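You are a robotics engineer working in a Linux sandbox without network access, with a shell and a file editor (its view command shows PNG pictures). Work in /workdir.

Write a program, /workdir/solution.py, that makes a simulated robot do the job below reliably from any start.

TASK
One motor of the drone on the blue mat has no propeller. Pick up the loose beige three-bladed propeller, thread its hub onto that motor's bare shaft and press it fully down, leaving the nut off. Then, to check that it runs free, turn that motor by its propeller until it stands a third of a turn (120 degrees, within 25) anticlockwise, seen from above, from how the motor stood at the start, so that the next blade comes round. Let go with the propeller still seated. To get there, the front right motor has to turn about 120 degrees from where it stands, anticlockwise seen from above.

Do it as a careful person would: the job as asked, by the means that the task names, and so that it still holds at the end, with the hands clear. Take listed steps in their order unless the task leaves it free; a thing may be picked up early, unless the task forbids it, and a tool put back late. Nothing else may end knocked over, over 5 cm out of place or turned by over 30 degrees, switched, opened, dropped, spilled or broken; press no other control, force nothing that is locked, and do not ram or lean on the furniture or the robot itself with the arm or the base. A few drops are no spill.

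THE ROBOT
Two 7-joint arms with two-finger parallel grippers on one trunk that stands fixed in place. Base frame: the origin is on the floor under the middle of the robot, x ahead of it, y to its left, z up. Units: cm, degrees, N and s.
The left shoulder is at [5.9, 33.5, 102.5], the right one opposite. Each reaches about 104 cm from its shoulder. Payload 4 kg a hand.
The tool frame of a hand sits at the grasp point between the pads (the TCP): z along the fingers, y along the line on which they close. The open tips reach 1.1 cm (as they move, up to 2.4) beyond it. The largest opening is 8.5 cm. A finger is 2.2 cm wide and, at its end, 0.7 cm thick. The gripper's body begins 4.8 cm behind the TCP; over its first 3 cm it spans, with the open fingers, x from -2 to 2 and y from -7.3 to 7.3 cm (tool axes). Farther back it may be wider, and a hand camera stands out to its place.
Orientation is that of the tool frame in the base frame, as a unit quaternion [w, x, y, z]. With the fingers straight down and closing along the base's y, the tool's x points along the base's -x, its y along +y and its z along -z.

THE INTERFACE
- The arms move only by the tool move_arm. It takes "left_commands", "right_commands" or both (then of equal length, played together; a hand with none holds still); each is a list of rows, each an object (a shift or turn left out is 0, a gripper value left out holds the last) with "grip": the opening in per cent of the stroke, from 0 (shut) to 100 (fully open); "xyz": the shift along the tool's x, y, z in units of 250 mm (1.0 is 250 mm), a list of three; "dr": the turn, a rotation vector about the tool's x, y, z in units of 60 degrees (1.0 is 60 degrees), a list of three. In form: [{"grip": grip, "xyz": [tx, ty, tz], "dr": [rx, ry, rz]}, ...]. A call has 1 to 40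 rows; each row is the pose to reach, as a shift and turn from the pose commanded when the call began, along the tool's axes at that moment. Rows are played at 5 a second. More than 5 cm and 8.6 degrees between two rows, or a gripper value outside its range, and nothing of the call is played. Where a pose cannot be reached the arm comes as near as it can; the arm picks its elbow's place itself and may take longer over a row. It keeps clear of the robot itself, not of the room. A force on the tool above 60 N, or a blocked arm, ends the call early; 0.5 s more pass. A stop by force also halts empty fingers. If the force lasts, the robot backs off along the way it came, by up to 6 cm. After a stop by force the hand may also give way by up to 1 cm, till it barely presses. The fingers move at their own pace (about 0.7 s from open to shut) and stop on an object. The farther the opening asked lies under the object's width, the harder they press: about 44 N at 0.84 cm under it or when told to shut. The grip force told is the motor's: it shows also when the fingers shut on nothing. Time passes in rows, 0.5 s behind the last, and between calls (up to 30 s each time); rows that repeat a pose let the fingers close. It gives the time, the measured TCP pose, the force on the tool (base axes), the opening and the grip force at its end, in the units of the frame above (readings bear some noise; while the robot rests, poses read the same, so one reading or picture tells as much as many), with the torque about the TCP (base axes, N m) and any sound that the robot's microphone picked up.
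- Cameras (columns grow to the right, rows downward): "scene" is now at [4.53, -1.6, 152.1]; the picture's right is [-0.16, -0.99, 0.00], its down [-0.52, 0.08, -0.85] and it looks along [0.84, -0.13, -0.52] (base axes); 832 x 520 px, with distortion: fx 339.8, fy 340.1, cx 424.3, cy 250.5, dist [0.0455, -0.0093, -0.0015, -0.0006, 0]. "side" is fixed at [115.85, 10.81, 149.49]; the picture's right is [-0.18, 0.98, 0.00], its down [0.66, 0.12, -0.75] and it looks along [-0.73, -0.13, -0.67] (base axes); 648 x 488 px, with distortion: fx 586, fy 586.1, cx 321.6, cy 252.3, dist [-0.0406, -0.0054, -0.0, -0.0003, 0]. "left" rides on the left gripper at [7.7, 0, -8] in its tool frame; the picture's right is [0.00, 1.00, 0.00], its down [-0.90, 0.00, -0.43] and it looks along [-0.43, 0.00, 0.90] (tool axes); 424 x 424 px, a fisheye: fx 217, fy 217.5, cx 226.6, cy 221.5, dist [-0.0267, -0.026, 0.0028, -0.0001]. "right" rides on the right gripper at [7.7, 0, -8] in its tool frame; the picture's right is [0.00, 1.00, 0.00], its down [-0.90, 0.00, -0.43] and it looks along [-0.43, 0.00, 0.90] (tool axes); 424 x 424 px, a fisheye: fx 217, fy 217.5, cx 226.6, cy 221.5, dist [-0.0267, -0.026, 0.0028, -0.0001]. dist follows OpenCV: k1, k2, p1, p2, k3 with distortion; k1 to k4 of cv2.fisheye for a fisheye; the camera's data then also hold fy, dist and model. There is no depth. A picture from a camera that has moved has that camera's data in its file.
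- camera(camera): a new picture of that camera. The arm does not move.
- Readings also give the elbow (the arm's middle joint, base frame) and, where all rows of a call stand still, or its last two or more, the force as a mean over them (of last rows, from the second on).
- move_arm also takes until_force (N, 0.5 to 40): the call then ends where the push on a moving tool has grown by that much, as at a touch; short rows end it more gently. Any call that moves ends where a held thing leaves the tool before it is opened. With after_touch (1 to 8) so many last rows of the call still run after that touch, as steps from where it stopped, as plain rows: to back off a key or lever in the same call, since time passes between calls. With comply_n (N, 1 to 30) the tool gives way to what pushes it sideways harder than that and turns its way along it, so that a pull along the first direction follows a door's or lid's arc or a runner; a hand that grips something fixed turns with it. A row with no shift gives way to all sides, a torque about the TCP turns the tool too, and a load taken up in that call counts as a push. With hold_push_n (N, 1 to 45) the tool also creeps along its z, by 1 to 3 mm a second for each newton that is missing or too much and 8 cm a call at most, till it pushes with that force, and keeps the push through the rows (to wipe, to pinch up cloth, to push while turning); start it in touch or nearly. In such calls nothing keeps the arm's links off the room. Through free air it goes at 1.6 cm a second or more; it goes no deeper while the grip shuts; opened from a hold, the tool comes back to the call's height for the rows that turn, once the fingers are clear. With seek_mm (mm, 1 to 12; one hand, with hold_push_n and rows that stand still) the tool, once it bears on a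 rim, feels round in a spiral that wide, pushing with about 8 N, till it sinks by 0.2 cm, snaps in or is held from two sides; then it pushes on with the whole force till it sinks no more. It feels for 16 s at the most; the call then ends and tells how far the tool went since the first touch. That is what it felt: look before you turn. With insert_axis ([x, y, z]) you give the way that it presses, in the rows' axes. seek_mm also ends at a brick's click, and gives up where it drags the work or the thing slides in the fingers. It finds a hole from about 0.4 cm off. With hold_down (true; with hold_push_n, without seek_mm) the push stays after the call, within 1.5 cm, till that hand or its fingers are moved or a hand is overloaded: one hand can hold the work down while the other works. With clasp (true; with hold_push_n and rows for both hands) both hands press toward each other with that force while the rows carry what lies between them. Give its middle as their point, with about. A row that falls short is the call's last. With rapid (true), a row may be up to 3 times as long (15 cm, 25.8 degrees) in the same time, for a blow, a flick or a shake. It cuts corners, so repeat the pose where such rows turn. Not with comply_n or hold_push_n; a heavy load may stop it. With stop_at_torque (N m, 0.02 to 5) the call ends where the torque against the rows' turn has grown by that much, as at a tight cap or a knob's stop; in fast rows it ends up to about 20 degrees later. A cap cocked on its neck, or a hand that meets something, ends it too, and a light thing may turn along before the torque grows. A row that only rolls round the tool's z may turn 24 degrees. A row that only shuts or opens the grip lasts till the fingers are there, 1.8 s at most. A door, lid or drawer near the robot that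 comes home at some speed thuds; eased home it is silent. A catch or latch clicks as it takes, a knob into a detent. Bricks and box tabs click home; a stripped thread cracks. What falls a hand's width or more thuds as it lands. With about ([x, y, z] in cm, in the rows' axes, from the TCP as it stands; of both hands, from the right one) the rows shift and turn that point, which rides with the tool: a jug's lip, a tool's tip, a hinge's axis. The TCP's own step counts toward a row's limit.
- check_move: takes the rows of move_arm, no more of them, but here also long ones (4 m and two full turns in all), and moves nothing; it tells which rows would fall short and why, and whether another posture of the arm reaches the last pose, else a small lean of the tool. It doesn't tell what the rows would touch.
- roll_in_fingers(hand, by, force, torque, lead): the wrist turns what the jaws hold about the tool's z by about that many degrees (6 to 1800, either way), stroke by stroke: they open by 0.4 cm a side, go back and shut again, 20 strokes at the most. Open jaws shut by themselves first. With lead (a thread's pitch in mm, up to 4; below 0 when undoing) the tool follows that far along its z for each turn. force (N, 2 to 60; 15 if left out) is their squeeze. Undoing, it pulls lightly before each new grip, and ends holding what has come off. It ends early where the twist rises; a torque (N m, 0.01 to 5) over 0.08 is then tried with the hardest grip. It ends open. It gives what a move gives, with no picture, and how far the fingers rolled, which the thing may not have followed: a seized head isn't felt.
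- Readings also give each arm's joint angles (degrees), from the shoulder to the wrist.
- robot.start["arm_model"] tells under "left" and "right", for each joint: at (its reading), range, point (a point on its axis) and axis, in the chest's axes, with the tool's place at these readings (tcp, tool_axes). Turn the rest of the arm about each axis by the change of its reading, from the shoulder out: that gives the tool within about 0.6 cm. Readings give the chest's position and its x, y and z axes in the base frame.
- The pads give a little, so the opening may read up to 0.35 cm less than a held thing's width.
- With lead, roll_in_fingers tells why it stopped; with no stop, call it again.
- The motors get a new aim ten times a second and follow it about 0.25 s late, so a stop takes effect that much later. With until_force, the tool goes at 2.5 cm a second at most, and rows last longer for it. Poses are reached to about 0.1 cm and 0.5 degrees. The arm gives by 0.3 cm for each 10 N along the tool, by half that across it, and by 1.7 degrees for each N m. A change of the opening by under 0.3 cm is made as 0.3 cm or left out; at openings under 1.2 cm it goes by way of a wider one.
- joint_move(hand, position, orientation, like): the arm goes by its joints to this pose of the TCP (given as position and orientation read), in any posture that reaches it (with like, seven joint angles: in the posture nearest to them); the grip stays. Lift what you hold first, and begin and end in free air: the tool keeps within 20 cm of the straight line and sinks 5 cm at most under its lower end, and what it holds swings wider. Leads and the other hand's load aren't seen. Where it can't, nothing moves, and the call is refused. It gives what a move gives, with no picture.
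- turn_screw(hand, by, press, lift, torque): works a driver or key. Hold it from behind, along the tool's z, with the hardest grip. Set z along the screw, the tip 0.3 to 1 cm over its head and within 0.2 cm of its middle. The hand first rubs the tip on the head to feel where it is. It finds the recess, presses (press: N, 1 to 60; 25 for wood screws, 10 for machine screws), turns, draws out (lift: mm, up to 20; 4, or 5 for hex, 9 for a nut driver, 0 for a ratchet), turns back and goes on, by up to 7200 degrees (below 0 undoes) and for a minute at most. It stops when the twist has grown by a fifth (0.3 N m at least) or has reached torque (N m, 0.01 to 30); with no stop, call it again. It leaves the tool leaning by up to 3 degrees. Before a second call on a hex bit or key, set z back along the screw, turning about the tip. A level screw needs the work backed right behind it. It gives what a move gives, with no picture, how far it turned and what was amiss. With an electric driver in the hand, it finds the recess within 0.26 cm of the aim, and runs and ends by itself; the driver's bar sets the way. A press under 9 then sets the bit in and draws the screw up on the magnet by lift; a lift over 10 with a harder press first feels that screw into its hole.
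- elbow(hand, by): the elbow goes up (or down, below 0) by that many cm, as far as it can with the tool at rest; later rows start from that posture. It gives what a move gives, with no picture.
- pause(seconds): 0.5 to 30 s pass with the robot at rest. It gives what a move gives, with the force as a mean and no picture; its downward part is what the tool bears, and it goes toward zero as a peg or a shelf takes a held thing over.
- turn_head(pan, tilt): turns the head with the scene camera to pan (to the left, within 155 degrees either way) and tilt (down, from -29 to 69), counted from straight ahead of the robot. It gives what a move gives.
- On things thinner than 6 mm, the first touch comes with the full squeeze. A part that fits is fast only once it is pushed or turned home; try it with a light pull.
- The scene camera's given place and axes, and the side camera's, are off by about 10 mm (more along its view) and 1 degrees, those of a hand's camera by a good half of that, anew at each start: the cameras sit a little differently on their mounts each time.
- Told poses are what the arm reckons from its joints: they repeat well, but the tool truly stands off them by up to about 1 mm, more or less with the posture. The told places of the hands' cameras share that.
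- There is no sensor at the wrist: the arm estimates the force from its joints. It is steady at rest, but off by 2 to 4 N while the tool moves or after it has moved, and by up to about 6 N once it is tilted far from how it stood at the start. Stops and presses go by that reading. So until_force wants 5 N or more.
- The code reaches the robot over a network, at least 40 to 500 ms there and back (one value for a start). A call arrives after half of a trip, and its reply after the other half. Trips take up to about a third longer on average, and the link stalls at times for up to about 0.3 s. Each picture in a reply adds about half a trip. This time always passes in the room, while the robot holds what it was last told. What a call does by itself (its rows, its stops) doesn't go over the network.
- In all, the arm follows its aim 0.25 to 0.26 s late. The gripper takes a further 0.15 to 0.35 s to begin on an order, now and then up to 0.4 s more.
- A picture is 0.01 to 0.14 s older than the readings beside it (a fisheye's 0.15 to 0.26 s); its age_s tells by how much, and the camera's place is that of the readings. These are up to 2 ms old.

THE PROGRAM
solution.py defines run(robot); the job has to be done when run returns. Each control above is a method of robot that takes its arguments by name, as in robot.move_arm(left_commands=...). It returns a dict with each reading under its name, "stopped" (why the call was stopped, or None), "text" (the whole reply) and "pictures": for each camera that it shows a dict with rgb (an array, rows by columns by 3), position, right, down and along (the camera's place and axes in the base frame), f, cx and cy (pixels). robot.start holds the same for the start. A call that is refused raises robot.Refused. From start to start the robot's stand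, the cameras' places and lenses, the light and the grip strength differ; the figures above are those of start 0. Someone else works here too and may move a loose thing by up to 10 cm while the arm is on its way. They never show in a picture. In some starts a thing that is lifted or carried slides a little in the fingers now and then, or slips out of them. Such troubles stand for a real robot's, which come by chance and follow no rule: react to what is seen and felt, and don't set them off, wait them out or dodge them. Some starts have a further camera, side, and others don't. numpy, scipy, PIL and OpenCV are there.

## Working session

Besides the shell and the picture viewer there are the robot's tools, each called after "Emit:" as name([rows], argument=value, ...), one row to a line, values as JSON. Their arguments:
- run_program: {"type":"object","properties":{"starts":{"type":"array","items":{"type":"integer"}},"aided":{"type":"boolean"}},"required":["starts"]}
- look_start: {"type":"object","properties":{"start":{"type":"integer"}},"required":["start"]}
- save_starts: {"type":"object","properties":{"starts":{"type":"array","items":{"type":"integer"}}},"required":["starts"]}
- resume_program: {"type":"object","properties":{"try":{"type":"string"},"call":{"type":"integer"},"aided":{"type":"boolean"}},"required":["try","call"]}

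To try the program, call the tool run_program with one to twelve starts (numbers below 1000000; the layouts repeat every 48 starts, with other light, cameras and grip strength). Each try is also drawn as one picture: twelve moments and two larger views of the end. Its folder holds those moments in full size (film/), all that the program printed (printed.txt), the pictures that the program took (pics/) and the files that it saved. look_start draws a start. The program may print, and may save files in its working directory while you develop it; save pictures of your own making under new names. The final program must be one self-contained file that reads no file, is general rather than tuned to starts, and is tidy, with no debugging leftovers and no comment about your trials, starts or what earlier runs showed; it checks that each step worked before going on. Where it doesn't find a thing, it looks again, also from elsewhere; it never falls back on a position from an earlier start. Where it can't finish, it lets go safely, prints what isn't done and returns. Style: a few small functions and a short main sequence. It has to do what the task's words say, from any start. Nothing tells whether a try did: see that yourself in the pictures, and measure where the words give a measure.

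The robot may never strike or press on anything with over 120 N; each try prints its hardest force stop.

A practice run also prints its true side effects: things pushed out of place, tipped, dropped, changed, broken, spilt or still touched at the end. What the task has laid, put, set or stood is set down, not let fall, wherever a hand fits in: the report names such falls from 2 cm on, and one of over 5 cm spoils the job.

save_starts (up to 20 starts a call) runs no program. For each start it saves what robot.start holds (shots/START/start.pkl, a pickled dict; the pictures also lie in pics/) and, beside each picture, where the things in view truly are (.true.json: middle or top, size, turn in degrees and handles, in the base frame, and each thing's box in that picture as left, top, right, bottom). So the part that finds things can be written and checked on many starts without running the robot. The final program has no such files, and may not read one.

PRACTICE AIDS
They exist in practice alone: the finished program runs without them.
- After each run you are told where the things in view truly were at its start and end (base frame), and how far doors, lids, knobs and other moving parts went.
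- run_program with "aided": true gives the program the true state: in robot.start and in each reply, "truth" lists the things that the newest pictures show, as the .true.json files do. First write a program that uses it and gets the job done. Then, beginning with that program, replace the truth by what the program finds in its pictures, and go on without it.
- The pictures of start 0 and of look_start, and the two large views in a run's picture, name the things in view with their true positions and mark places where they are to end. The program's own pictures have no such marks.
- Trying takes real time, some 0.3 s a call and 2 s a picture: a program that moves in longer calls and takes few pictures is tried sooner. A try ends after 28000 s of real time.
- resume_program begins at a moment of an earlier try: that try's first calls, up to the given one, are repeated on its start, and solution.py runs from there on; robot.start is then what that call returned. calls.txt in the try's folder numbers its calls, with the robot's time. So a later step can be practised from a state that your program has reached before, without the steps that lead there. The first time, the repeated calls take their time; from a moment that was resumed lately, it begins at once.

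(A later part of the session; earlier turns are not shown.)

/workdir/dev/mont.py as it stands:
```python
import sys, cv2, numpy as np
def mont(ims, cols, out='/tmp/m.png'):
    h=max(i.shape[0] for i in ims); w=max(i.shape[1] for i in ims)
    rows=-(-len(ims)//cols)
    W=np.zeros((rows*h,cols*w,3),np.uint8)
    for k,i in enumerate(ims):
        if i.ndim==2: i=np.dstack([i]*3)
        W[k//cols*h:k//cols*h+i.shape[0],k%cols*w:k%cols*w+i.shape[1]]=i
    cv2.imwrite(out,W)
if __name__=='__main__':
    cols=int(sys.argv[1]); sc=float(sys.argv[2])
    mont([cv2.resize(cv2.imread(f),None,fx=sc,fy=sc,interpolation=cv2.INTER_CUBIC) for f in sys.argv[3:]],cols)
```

```bash
cd /workdir; cat -n dev/main.py | sed -n 380,760p
```

```text
   380	    cell, turns = .2, np.arange(0, 120, 5)
   381	    plane = grid(centre, half, cell)
   382	    points, values = np.vstack([EDGE - .3 * OUTWARD, EDGE + .45 * OUTWARD]), np.repeat([1, 0], len(EDGE))
   383	    scores = [likeness(view.sample(view.pale, plane), points, values, turns, cell) for view in views]
   384	    return [np.r_[peak, 0, 0] for peak in peaks(np.mean(scores, 0), plane, turns, 3, .3)]
   385	
   386	
   387	# ---------------------------------------------------------------- finding things
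   388	
   389	def find_mat(hand):
   390	    """The middle of the blue mat, at the height of the bench."""
   391	    hand.go([48, -18, 106], lean(90, 0), rest=0)
   392	    for across in (-8, 12, -28):
   393	        views = [hand.look([60, across + side, 104], lean(20, 28)) for side in (7, -7)]
   394	        below = hand.tip + [18, 7, -24]
   395	        pairs = shared_features(views, below)
   396	        if pairs:
   397	            plane = grid(np.r_[below[:2], bench_height(pairs)], 45, .3)
   398	            inside = mat_area(views[1], plane)[1]
   399	            if inside.sum() * .3 ** 2 > 300:
   400	                return plane[inside].mean(0)
   401	    raise Unfinished('the blue mat was not found')
   402	
   403	
   404	def survey(hand, mat):
   405	    """Look at the mat from varied poses to calibrate the camera; returns the views and the bench's height."""
   406	    yaw = facing(mat) + 10
   407	    over = mat + turned(yaw) @ [-11, 5, CLEAR]
   408	    poses = [([0, 0, 2], 0, 35, 50), ([-3, 0, 2], 0, 35, -50), ([-4, 0, 0], 0, 22, 0),
   409	             ([4, 0, 0], 0, 45, 0), ([0, -4, 0], -35, 38, 0), ([0, 4, 0], 35, 38, 0)]
   410	    for higher in (0, 3):
   411	        views = [hand.look(over + way + higher * UP, lean(yaw + turn, tilt, roll)) for way, turn, tilt, roll in poses]
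   412	        pairs = shared_features(views, over - CLEAR * UP)
   413	        if len(pairs) > 5:
   414	            correction, miss = calibrate(views, pairs)
   415	            log('calib', correction[:3], np.degrees(correction[3:]), miss, sum(len(p[1]) for p in pairs), bench_height(pairs))
   416	            if miss < .6:
   417	                hand.correction = correction
   418	                return views, bench_height(pairs)
   419	    raise Unfinished('the hand camera could not be calibrated')
   420	
   421	
   422	def measure_motor(hand, place):
   423	    """The bare motor's pose (or None) from two close views, between the blades of a held propeller."""
   424	    yaw = facing(place)
   425	    views = [hand.look(place + 3.5 * UP - 4.2 * heading(yaw - FLATS + gap), lean(yaw)) for gap in (60, -60)]
   426	    score, pose = fit_motor(views, place)
   427	    log('motor', score, pose)
   428	    return pose if score > .45 else None, views[-1]
   429	
   430	
   431	def find_motor(hand, mat, views=()):
   432	    """The pose of the bare motor, confirmed from close by."""
   433	    for aside in ([-8, 8], [-8, -8], [2, 0], [-12, 0]):
   434	        if not views:
   435	            hand.rise(mat[2] + CLEAR)
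   436	            views = [hand.look(mat + [aside[0], aside[1] + side, CLEAR], lean(facing(mat))) for side in (-4, 4)]
   437	        for guess in spot_motor(views, mat):
   438	            hand.rise(mat[2] + CLEAR)
   439	            hand.go(np.r_[guess[:2], mat[2] + CLEAR], lean(facing(guess)), grip=20, rest=0)
   440	            hand.go(guess[:3] + 4 * UP, step=1.5, rest=0)
   441	            pose, _ = measure_motor(hand, guess[:3])
   442	            if pose is not None:
   443	                return pose
   444	        views = ()
   445	    raise Unfinished('the bare motor was not found')
   446	
   447	
   448	def fallen_propeller(hand, bench, motor):
   449	    """The pose of a propeller that lies by the bare motor or leans on it, or None."""
   450	    yaw = facing(motor.top)
   451	    over = np.r_[motor.top[:2], bench + CLEAR]
   452	    views = [hand.look(over + turned(yaw) @ [back, side, 0], lean(yaw))
   453	             for back, side in ((-13, -6), (-6, -7), (-6, 7), (-13, 6))]
   454	    fits = [search_propeller(views, np.r_[guess[:2], bench]) for guess in spot_propeller(views, motor.top - UP, 9)]
   455	    score, pose = max(fits, key=lambda fit: fit[0], default=(0, None))
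   456	    if score < 25:
   457	        return None
   458	    log('fallen', score, pose[:3] - motor.top, pose[3:], slant(pose), [round(f[0]) for f in fits])
   459	    return fit_propeller(views, [pose], [.1, .1, .3, 2, 4, 4])[1]
   460	
   461	
   462	def find_propeller(hand, bench, motor):
   463	    """The pose of the loose propeller; those on the other motors stand higher."""
   464	    hand.rise(bench + CLEAR)
   465	    for aside in ([-19, 8], [-29, 16], [-29, -4], [-8, 18], [-14, -12], [2, 4]):
   466	        over = np.r_[motor.top[:2] + aside, bench + CLEAR]
   467	        hand.go(over - [0, 4, 0], lean(facing(over)), grip=100)
   468	        views = [hand.look(), hand.look(over + [0, 4, 0])]
   469	        for guess in spot_propeller(views, over - CLEAR * UP, 28):
   470	            score, pose = fit_propeller(views, [guess], [.2, .2, .4, 3, 5, 5], gaps=(.4, .15))
   471	            log('prop', guess[:4], score, pose)
   472	            if score > 25 and pose[2] < bench + 2.7 and apart(pose, motor.top) > 8:
   473	                return pose
   474	        pose = fallen_propeller(hand, bench, motor)
   475	        if pose is not None:
   476	            return pose
   477	    raise Unfinished('the loose propeller was not found')
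   478	
   479	
   480	def measure_propeller(hand, pose):
   481	    """From close by, its pose counted from the blade ahead (None if it is gone) and whether it is upside down."""
   482	    yaw = facing(pose) + wrap(pose[3] + FLATS - facing(pose), 120)
   483	    hand.go(np.r_[pose[:2], hand.tip[2]], lean(yaw), grip=50, rest=0)
   484	    views = [hand.look(pose[:3] + turned(yaw) @ way, lean(yaw)) for way in ([-1, 3, 7], [-1, -3, 7], [-1, 0, 5])]
   485	    frame = turned(*pose[3:]) @ turned(yaw - FLATS - pose[3])
   486	    (score, pose), (inverted, _) = (fit_propeller(views, [np.r_[pose[:3], angles(frame @ side)]], [.15, .15, .3, 3, 3, 3])
   487	                                    for side in (np.eye(3), turned(3, 0, 180)))
   488	    still_there, pose = fit_propeller(views[-1:], [pose], [.03, .03, 0, .5, 0, 0], gaps=(.08,))
   489	    log('close', score, inverted / score, still_there, pose)
   490	    return pose if min(score, still_there) > 20 else None, inverted > 1.03 * score
   491	
   492	
   493	def hub_in_hand(hand, view):
   494	    """The held hub, from the fingertips in tool axes, and the hand's tilt that levels it; None if it sits badly."""
   495	    yaw = bearing(hand.axes[:, 2])
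   496	    guesses = [np.r_[hand.tip + .25 * UP - .2 * heading(yaw), yaw - turn, pitch, 0]
   497	               for turn in (5, FLATS, 35) for pitch in (-8, 8)]
   498	    score, pose = fit_propeller([view], guesses, [.15, .15, 0, 3, 3, 0], AHEAD)
   499	    log('in hand', hand.width, score, turned(-yaw) @ (pose[:3] - hand.tip), pose[3] - yaw, pose[4])
   500	    if score > 22 and abs(pose[4]) < 18 and np.linalg.norm(pose[:3] - hand.tip) < 1:
   501	        return hand.axes.T @ (pose[:3] - hand.tip), TILT + pose[4] - np.clip(pose[4], -3, 3)
   502	    return None
   503	
   504	
   505	def check_seat(hand, motor, expected_yaw=None, expected_turn=0):
   506	    """The yaw of the propeller if it sits level on the motor, else None. Brings the motor's turn up to date."""
   507	    hand.rise(motor.top[2] + 4)
   508	    hand.grip(70)
   509	    yaw = facing(motor.top)
   510	    for back in (-2.5, -5):
   511	        views = [hand.look(motor.top + turned(yaw) @ [back, side, 4.5], lean(yaw)) for side in (-2, 3)]
   512	        for guess in spot_propeller(views, motor.top + SEATED * UP, 8)[:1]:
   513	            score, pose = fit_propeller(views, [guess], [.15, .15, .3, 3, 3, 3])
   514	            match, seen = fit_motor(views, np.r_[pose[:2], motor.top[2]], (0, 0, 0, 4), pose)
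   515	            log('on motor', score, pose[:3] - motor.top, pose[3:], match, seen[3])
   516	            if score > 15 and match > .3 and 0 < pose[2] - motor.top[2] < ON_TIP - .4 and abs(pose[4:]).max() < 10:
   517	                ahead = 0 if expected_yaw is None else wrap(pose[3] - expected_yaw, 120)
   518	                motor.note(seen, expected_turn + ahead)
   519	                return pose[3]
   520	    return None
   521	
   522	
   523	def away_from_drone(view, motor):
   524	    """The heading from the drone's body to the motor."""
   525	    plane = grid(motor.top, 14, .3)
   526	    blue, inside = mat_area(view, plane)
   527	    return bearing((motor.top - plane[inside & ~blue]).sum(0))
   528	
   529	
   530	# ---------------------------------------------------------------- the steps
   531	
   532	def pick(hand, pose):
   533	    """Take the hub between the fingertips, astride the blade ahead. Tells whether it is held."""
   534	    frame = turned(*pose[3:]) @ turned(FLATS)
   535	    axes, ahead, up = frame @ lean(0), frame[:, 0], frame[:, 2]
   536	    hand.go(pose[:3] + .5 * ahead + 1.0 * up, axes, grip=19)
   537	    hand.go(pose[:3] + .5 * ahead - 1.1 * up, axes, step=.08, rest=0, until_force=5)
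   538	    pinch = pose[:3] + max((hand.tip - pose[:3]) @ up + .18, -.35) * up
   539	    log('touch', hand.tip - pose[:3], hand.tip[2], hand.stopped)
   540	    hand.go(pinch + .5 * ahead, axes, rest=1)
   541	    hand.go(pinch - .1 * ahead, axes, step=.08, rest=1)
   542	    hand.grip(0)
   543	    log('gripped', hand.width, hand.tip - pose[:3])
   544	    return hand.holds_hub()
   545	
   546	
   547	def lower_hub(hand, hub, tilt, target):
   548	    """Bring the hub over target, on the bell's top, and lower it till it touches. Tells whether it slid on."""
   549	    def height():
   550	        return (hand.tip + hand.axes @ hub - target)[2]
   551	
   552	    axes, hover = lean(facing(target), tilt), ON_TIP + .6
   553	    hand.go(target + (hover + .5) * UP - axes @ hub, axes)
   554	    errors = []  # log
   555	    for _ in range(9):
   556	        # The joints stick in small sideways steps, so each correction ends with a run downwards.
   557	        error = target + hover * UP - hand.tip - hand.axes @ hub
   558	        errors.append(error[:2])  # log
   559	        if not hand.holds_hub() or (np.linalg.norm(error[:2]) < .035 and abs(error[2]) < .2):
   560	            break
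   561	        hand.follow([(hand.tip + error * [.6, .6, 1] + rise * UP, hand.axes) for rise in (.4, .8, .8, .6, .4, .2, .1, 0)])
   562	    for force in (5, 8):
   563	        if hand.holds_hub() and (force == 5 or ON_TIP - .7 < height() < ON_TIP - .35 or height() > ON_TIP + .3):
   564	            hand.shift((SEATED + .25 - height()) * UP, step=.06, rest=0, until_force=force)
   565	    log('lowered', np.int32(100 * np.array(errors)).tolist(), hand.tip + hand.axes @ hub - target, hand.width, hand.stopped)
   566	    return height() < ON_TIP - .7
   567	
   568	
   569	def thread(hand, motor):
   570	    """Feel for the shaft with the held hub, round the place where it is seen. Tells whether it slid on."""
   571	    offsets = [0 * UP] * 2 + [r * heading(a) for r in (.08, .16) for a in (180, 0, 240, 60, 300, 120)]
   572	    for offset in offsets:
   573	        hand.rise(motor.top[2] + 3.5)
   574	        if not hand.holds_hub():
   575	            return False
   576	        pose, view = measure_motor(hand, motor.top)
   577	        motor.lost = pose is None and hand.holds_hub()
   578	        held = hub_in_hand(hand, view) if pose is not None and hand.holds_hub() else None
   579	        if held is None:
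   580	            return False
   581	        motor.note(pose)
   582	        if lower_hub(hand, *held, motor.top + offset - .04 * heading(facing(motor.top))):
   583	            return True
   584	    return False
   585	
   586	
   587	def release(hand):
   588	    hand.grip(22 if hand.width > .8 else 45)
   589	    hand.shift(.3 * heading(bearing(hand.axes[:, 2])), rest=0)
   590	    hand.shift(2.5 * UP, step=.8, rest=0)
   591	
   592	
   593	def set_down(hand, place):
   594	    """Put what the fingers hold back on the bench, and let go."""
   595	    if hand.width > .08 and hand.squeezing:
   596	        hand.rise(place[2] + 10)
   597	        hand.go(np.r_[place[:2], hand.tip[2]], rest=0)
   598	        hand.go(place[:3] + 3 * UP, step=1, rest=0, until_force=8)
   599	        hand.go(place[:3] - .8 * UP, step=.15, rest=0, until_force=5)
   600	        hand.shift(.1 * UP, rest=0)
   601	    log('set down', hand.width, hand.tip)
   602	    release(hand)
   603	
   604	
   605	def blade_grasps(pose, bench, roll):
   606	    """Spots on the blades, with tool axes that face each as far as there is room, and those rolled about the blade."""
   607	    for blade, r, way in itertools.product((0, 120, 240), (3, 4), (1, -1)):
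   608	        frame = turned(*pose[3:]) @ turned(blade, 0, TWIST)
   609	        spot, (yaw, pitch, slope) = pose[:3] + r * frame[:, 0], angles(frame)
   610	        room = np.clip((spot[2] - bench - .7) / 3, 0, 1)
   611	        across = way * turned(yaw, pitch, max(slope - 90, -35 * room))[:, 1]
   612	        along = lean(facing(spot), 25 * room)[:, 2]
   613	        side = np.cross(across, along) / np.linalg.norm(np.cross(across, along))
   614	        axes = np.column_stack([side, across, np.cross(side, across)])
   615	        if side @ heading(facing(spot)) < .4:
   616	            yield spot, axes, frame @ turned(0, 0, roll) @ frame.T @ axes
   617	
   618	
   619	def move_by_blade(hand, pose, home, motor, turn_over):
   620	    """Lift a fallen propeller by a blade that is raised, clear of the drone and in reach, and lay it at home."""
   621	    def merit(grasp):
   622	        spot, axes, rolled = grasp
   623	        inward = min((spot - motor.top) @ heading(motor.outward), 0)
   624	        clear = apart(spot, motor.top + inward * heading(motor.outward))
   625	        easy = (2 * rolled[:, 2] - axes[:, 0]) @ heading(facing(spot))
   626	        return min(clear, 3) + .2 * inward + .7 * min(spot[2] - home[2], 5) + easy - .5 * np.linalg.norm(spot - pose[:3])
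   627	
   628	    hand.rise(home[2] + CLEAR)
   629	    grasps = sorted(blade_grasps(pose, home[2], 55 * turn_over), key=merit, reverse=True)
   630	    spot, axes, rolled = next((grasp for grasp in grasps if hand.reaches(*grasp[:2])), grasps[0])
   631	    tip = spot + axes @ (TIP - [0, 0, 1.1])
   632	    before = tip - 3.5 * axes[:, 2]
   633	    hand.go(np.r_[before[:2], hand.tip[2]], axes, grip=28, rest=0)
   634	    hand.go(before, axes, step=1.5, rest=1, until_force=6)
   635	    hand.go(tip, axes, step=.15, rest=0, until_force=5)
   636	    log('blade', pose[:3] - motor.top, slant(pose), spot - motor.top, axes[:, 2], hand.tip - tip, hand.stopped)
   637	    hand.shift(.05 * UP, rest=0)
   638	    hand.grip(0)
   639	    log('pinched', hand.width, hand.tip - tip)
   640	    hand.rise(home[2] + CLEAR)
   641	    hand.shift(0 * UP, axes=rolled)
   642	    set_down(hand, home[:3] + (hand.tcp - pose[:3]) * [1, 1, 0])
   643	
   644	
   645	def fetch(hand, pose, home, motor, blocked):
   646	    """Take the propeller by its hub if it lies fit for that, else lay it out afresh. Tells whether it is held."""
   647	    inverted = False
   648	    if slant(pose) < 15:
   649	        pose, inverted = measure_propeller(hand, pose)
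   650	    if pose is None:
   651	        return False
   652	    if slant(pose) > 15 or inverted or (blocked and apart(pose, motor.top) < 8):
   653	        move_by_blade(hand, pose, home, motor, inverted)
   654	    elif pick(hand, pose):
   655	        return True
   656	    else:
   657	        set_down(hand, home)
   658	    return False
   659	
   660	
   661	def mount(hand, mat, motor):
   662	    """Fetch the propeller and thread it onto the shaft, again if it is lost on the way. Returns its yaw there."""
   663	    home, misses = None, 0
   664	    for _ in range(10):
   665	        if motor.lost:
   666	            motor.note(find_motor(hand, mat))
   667	        pose = find_propeller(hand, mat[2], motor)
   668	        home = pose if home is None else home
   669	        on_shaft = apart(pose, motor.top) < .5 and slant(pose) < 12
   670	        if not on_shaft:
   671	            misses = 0 if fetch(hand, pose, home, motor, misses % 3 == 2) else misses + 1
   672	            if misses:
   673	                continue
   674	            if thread(hand, motor):
   675	                release(hand)
   676	            else:
   677	                set_down(hand, home)
   678	        if on_shaft or apart(hand.tip, motor.top) < 1.5:
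   679	            yaw = check_seat(hand, motor)
   680	            if yaw is not None:
   681	                return yaw
   682	    raise Unfinished('the propeller did not go onto the shaft')
   683	
   684	
   685	def press(hand, motor):
   686	    """Push on the hub on both sides of the shaft, harder each time, until it snaps home."""
   687	    for force in (12, 18, 26):
   688	        hand.go(motor.top + 2.8 * UP, lean(facing(motor.top)), grip=10)
   689	        hand.go(motor.top + 1.5 * UP, step=.3, until_force=8)
   690	        hand.shift(-3 * UP, step=.08, rest=0, until_force=force)
   691	        down = hand.tip[2] - motor.top[2] < SEATED + .6
   692	        log('pressed', hand.tip - motor.top, hand.width, hand.stopped, hand.snaps)
   693	        # The fingers open before they lift, lest they have closed on the shaft.
   694	        hand.follow([(hand.tip + rise * UP, hand.axes) for rise in (.1, .2, .3, .3, .3, .3)], grip=24)
   695	        hand.rise(motor.top[2] + 2.8)
   696	        if down and hand.snaps:
   697	            return
   698	    if not down:
   699	        raise Unfinished('the hub did not go fully down')
   700	
   701	
   702	def push_blade(hand, motor, yaw, by):
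   703	    """Sweep with a fingertip the blade whose way lies farthest from the drone's body."""
   704	    way, axes = np.sign(by), lean(facing(motor.top))
   705	    angles = np.linspace(yaw - 45 * way, yaw + by - 17 * way, int(abs(by) / 4) + 8)
   706	    angles += motor.outward + wrap(angles.mean() - motor.outward, 120) - angles.mean()
   707	    arc = motor.top + 4 * heading(angles) + .15 * UP
   708	    hand.go(arc[0] + 3.2 * UP, axes, grip=0)
   709	    hand.go(arc[0], axes, step=.8, rest=0, until_force=6)
   710	    if not hand.stopped:
   711	        hand.follow([(tip, axes) for tip in [*arc, *arc[:-5:-1]]], until_force=10)
   712	    log('pushed', angles[0], by, hand.stopped)
   713	
   714	
   715	def turn(hand, motor, yaw):
   716	    """Turn the motor by its propeller, last seen at yaw, until it stands at the goal."""
   717	    by = 0
   718	    for _ in range(6):
   719	        yaw = check_seat(hand, motor, yaw + by, by)
   720	        if yaw is None:
   721	            raise Unfinished('the propeller is not seated')
   722	        by = GOAL - motor.turn
   723	        log('to go', by)
   724	        if abs(by) < 9:
   725	            return
   726	        push_blade(hand, motor, yaw, by)
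   727	    raise Unfinished('the motor did not follow its propeller')
   728	
   729	
   730	def run(robot):
   731	    hand, undone = Hand(robot, 'right'), ['threading the propeller', 'pressing it down', 'turning the motor']
   732	    try:
   733	        Hand(robot, 'left').go([38, 38, 112], rest=0)
   734	        mat = find_mat(hand)
   735	        views, mat[2] = survey(hand, mat)
   736	        motor = Motor(find_motor(hand, mat, views))
   737	        motor.outward = away_from_drone(views[0], motor)
   738	        log('side', motor.outward)
   739	        yaw = mount(hand, mat, motor)
   740	        undone.pop(0)
   741	        press(hand, motor)
   742	        undone.pop(0)
   743	        turn(hand, motor, yaw)
   744	        print(f'Done: the propeller is seated and the motor has turned by {motor.turn:.0f} degrees.')
   745	    except (Unfinished, robot.Refused) as reason:
   746	        print(f'Not done: {", ".join(undone)} ({reason}).')
   747	    hand.shift(10 * UP)
```

```bash
cd /workdir; cat dev/dbg.py; echo ------; cat dev/trouble2.py; echo -----; cat dev/vw.py; echo ----; cat dev/lg.sh; ls runs; ls runs/030
```

```text
# ---- development hooks
import pickle as _pk, time as _time
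np.set_printoptions(precision=2, suppress=True, linewidth=200)
_T = {'truth': '', 'views': [], 't': 0, 'q': None}
def log(*a):
    a = [round(float(x), 2) if isinstance(x, (float, np.floating)) else x for x in a]
    a = [x[:60] if isinstance(x, str) else x for x in a]
    print(f"{_T['t']:.0f}s#{len(_T['views'])}", *a, _T['truth'], file=open('log.txt', 'a'))
    _T['truth'] = ''
_look, _read = Hand.look, Hand.read
def _rd(self, r):
    _read(self, r); _T['t'] = r['time']; _T['q'] = r['right_joint angles']
    _T.setdefault('j6', []).append(r['right_elbow'][1])
    _T['F'] = np.array(r['right_force'])
    if r['stopped'] and 'as much as was asked' not in r['stopped']: log('STOP', r['stopped'][20:80], r['stopped'][80:140], self.tip)
    elif r['stopped']: self.stopped = f"touch F{_T['F']}"
    snd = [l for l in r['text'].split('\n') if 'sound' in l or 'hear' in l]
    if snd: log('SOUND', *snd)
def _lk(self, tip=None, axes=None):
    if tip is not None:
        self.go(tip, axes)
        if np.linalg.norm(self.tip - tip) > .5: log('SHORT', tip, self.tip, np.array(_T['q']))
    r = self.robot.camera(camera=self.side); tr = r.get('truth', [])
    c = [t for t in tr if t['name'] == 'propeller']; m = [t for t in tr if t['name'] == 'front right motor']
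    if m: _T.setdefault('m0', m[0]['centre'])
    if 'm0' in _T: c = [t for t in c if t['centre'][2] < 83.9 or (t['centre'][0] < _T['m0'][0] + 8 and t['centre'][1] > _T['m0'][1] - 10)]
    if tr: _T['truth'] = '| T ' + ' '.join(f"{t['centre']} y{t['yaw']} t{t.get('tilt')}" for t in c[:1]) + ''.join(f" M{t['centre'][:2]} {t['now']}" for t in m)
    _T['views'].append(dict(pic=r['pictures'][self.side], corr=self.correction, tip=self.tip, axes=self.axes, width=self.width, truth=tr, q=_T['q']))
    return View(r['pictures'][self.side], self.correction)
Hand.look, Hand.read = _lk, _rd
_run = run
def run(robot):
    t0 = _time.process_time()
    try: _run(robot)
    finally:
        _pk.dump(_T['views'], open('views.pkl', 'wb')); log('cpu', round(_time.process_time() - t0), 'elbow y', max(_T.get('j6', [0])), min(_T.get('j6', [0])))
------

# ---- repeated drops by the motor (development only)
_pick, _mount, _thread = pick, mount, thread
_S = {'drops': 0}
def thread(hand, motor):
    rng = np.random.default_rng(int(abs(hand.correction[0]) * 1e7) + _S['drops'])
    if _S['drops'] >= DROPS: return _thread(hand, motor)
    _S['drops'] += 1
    yaw = facing(motor.top); kind = rng.integers(3)
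    if kind == 0: at = motor.top + 2.8 * UP + rng.uniform(.1, .5) * heading(rng.uniform(0, 360))
    else: at = motor.top + 3.5 * UP - rng.uniform(.5, 4.5) * heading(yaw - FLATS + rng.uniform(-60, 60))
    hand.rise(motor.top[2] + 3.5); hand.go(np.r_[at[:2], motor.top[2] + 3.5], lean(yaw)); hand.go(at); hand.grip(22); hand.rise(motor.top[2] + 7); hand.grip(0); hand.look()
    log('DROPPED', _S['drops'], at - motor.top)
    return False
def mount(hand, mat, motor):
    for _ in range(1):
        try: return _mount(hand, mat, motor)
        except Unfinished as e:
            log('UNFINISHED', str(e))
            if 'did not go' not in str(e): raise
    raise Unfinished('gave up')
_fetch = fetch
def fetch(hand, pose, home, motor, blocked):
    if FLIP and not _S.get('flipped'):
        _S['flipped'] = True
        pose, _ = measure_propeller(hand, pose); move_by_blade(hand, pose, home, motor, True); log('FLIPPED'); return False
    return _fetch(hand, pose, home, motor, blocked)
-----
import sys; sys.path[:0]=['/workdir','/workdir/dev']
import pickle, numpy as np, cv2, importlib.util
from mont import mont
sp=importlib.util.spec_from_file_location('S','/workdir/dev/main.py'); S=importlib.util.module_from_spec(sp); sp.loader.exec_module(S); S.log=print
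np.set_printoptions(precision=2,suppress=True,linewidth=200)
def load(run):
    D=pickle.load(open(f'/workdir/runs/{run}/views.pkl','rb'))
    out=[]
    for d in D:
        v=S.View(d['pic'],d['corr']); v.d=d; out.append(v)
    return out
def plan(v,c,half,res):
    uv=v.pixels(S.grid(np.array(c[:3],float),half,res))[::-1,::-1].astype(np.float32)
    return np.ascontiguousarray(cv2.remap(v.picture['rgb'],np.ascontiguousarray(uv[...,0]),np.ascontiguousarray(uv[...,1]),cv2.INTER_CUBIC)[...,::-1])
def raw(v): return np.ascontiguousarray(v.picture['rgb'][...,::-1])
def over(v,pose,zoom=3,half=70):
    c=v.pixels(pose[:3]); im=raw(v); M=np.array([[zoom,0,zoom*(half-c[0])],[0,zoom,zoom*(half-c[1])]])
    out=cv2.warpAffine(im,M,(2*half*zoom,)*2,flags=cv2.INTER_CUBIC)
    for p in v.pixels(S.EDGE@S.turned(*pose[3:]).T+pose[:3]): cv2.circle(out,tuple(np.int32(M@[*p,1])),1,(0,0,255),-1)
    return out
if __name__=='__main__':
    V=load(sys.argv[1]); ks=[int(k) for k in sys.argv[2:]]
    mont([cv2.putText(raw(V[k-1]),str(k),(5,20),0,.7,(0,255,0),2) for k in ks],min(3,len(ks)))
----
#!/bin/bash
# compact log
for d in "$@"; do echo "== $d"; grep -v "peak\|SOUND\| prop \|calib\|side\|cpu" runs/$d/log.txt | tr -s ' ' | sed 's/\[ /[/g; s/ M\[.*//' | cut -c1-170; done
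004_start0
005_start0
005_start1
005_start2
005_start3
005_start4
006_start0
007_start0
008_start0
009_start0
010_start0
011_start0
012_start0
013_start0
014_start5
015_start5
016_start10
016_start11
016_start6
016_start7
016_start8
016_start9
017_start9
018_start9
019_start9
020_start12
020_start13
020_start14
020_start15
020_start16
020_start17
020_start18
020_start19
021_start101
021_start202
021_start303
021_start404
021_start505
021_start606
022_start1031
022_start20
022_start21
022_start22
022_start23
022_start24
022_start250008
022_start40123
022_start5077
022_start777777
023_start23
024_start23
025_start23
026_start23
027_start20
027_start25
027_start26
027_start27
028_start23
028_start25
028_start26
028_start28
029_start23
030_start26
030_start28
030_start29ls: cannot access 'runs/030': No such file or directory
```

```bash
cd /workdir; tail -n 32 runs/030_start29/log.txt | cut -c1-230; python3 dev/vw.py 030_start29 61 62 63 64 65 66 67 68 69
```

```text
261s#43 blade [-1.48  2.1  -0.65] 41.58 [-2.99 -0.27 -1.71] [-0.07  0.11 -0.99] [ 0.31 -0.27  3.17] touch F[-0.6  1.3  0.8] 
264s#43 pinched 0.0 [ 0.31 -0.29  3.16] 
267s#43 set down 0.0 [72.75 -7.73 87.15] 
282s#45 peak [ 73.85  -4.76  80.5  115.  ] 0.89 | T [75.1, -4.8, 81.1] y-97.0 t0 M[75.3, -8.0] -3.7
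282s#45 peak [78.45  3.04 80.5  45.  ] 0.41 
282s#45 peak [80.65 -5.16 80.5  55.  ] 0.39 
282s#45 prop [ 73.85  -4.76  80.5  115.  ] 41.05 [ 73.83  -4.57  80.9  115.81  -0.15  -1.13] 
282s#45 prop [78.45  3.04 80.5  45.  ] 2.16 [78.51  3.36 80.51 45.77 -5.51  4.75] 
282s#45 prop [80.65 -5.16 80.5  55.  ] 11.55 [80.83 -4.83 80.82 57.28  9.16 -7.02] 
292s#49 peak [ 73.45  -4.76  82.45 115.  ] 0.83 | T [75.1, -4.8, 81.1] y-97.0 t0 M[75.3, -8.0] -3.7
292s#49 peak [79.85 -5.16 82.45 55.  ] 0.35 
292s#49 fallen 49.8 [-1.2   3.5  -2.54] [-3.97  0.82 -0.68] 1.07 [50, 17] 
302s#52 close 33.42 0.9 39.11 [73.82 -4.61 80.93 -4.23 -0.02  0.69] | T [75.1, -4.8, 81.1] y-97.0 t0 M[75.3, -8.0] -3.7
308s#52 touch [0.51 0.21 0.49] 81.43 touch F[1.5 1.7 2.9] 
312s#52 gripped 0.0 [-0.09  0.03  0.7 ] 
312s#52 set down 0.0 [73.73 -4.58 81.64] 
323s#54 peak [ 73.85  -4.76  80.5  115.  ] 0.92 | T [75.1, -4.8, 81.1] y-97.0 t0 M[75.0, -8.8] -39.9
323s#54 peak [80.65 -5.16 80.5  55.  ] 0.41 
323s#54 peak [78.45  3.04 80.5  45.  ] 0.4 
323s#54 prop [ 73.85  -4.76  80.5  115.  ] 44.51 [ 73.83  -4.58  80.95 115.87  -0.18  -1.14] 
323s#54 prop [80.65 -5.16 80.5  55.  ] 12.21 [80.8  -4.88 79.82 58.67  6.69  8.87] 
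323s#54 prop [78.45  3.04 80.5  45.  ] 2.09 [77.95  3.17 81.06 43.36 -2.62 -2.24] 
333s#58 peak [ 73.45  -4.76  82.45 115.  ] 0.85 | T [75.1, -4.8, 81.1] y-97.0 t0 M[75.0, -8.8] -39.9
333s#58 peak [79.85 -5.16 82.45 55.  ] 0.37 
333s#58 fallen 50.0 [-1.33  3.75 -2.77] [-6.12 -3.93 -1.68] 4.27 [50, 17] 
343s#61 close 34.43 0.9 40.42 [73.83 -4.62 80.99 -4.31 -0.34  0.33] | T [75.1, -4.8, 81.1] y-97.0 t0 M[75.0, -8.8] -39.9
350s#61 touch [ 0.49  0.18 -0.43] 80.57 touch F[0.2 0.7 1.5] 
356s#61 gripped 1.23 [-0.09  0.03 -0.26] 
361s#63 motor 0.14 [75.55 -7.95 83.59  0.23] | T [74.8, -4.7, 87.1] y-104.0 t2 M[75.0, -8.8] -39.9
375s#63 set down 1.2 [61.    4.64 80.17] 
400s#71 UNFINISHED the bare motor was not found | T [62.0, 4.2, 80.4] y-104.0 t1 M[75.0, -8.8] -39.9
403s#71 cpu 36 elbow y 7.2 -41.6 
```

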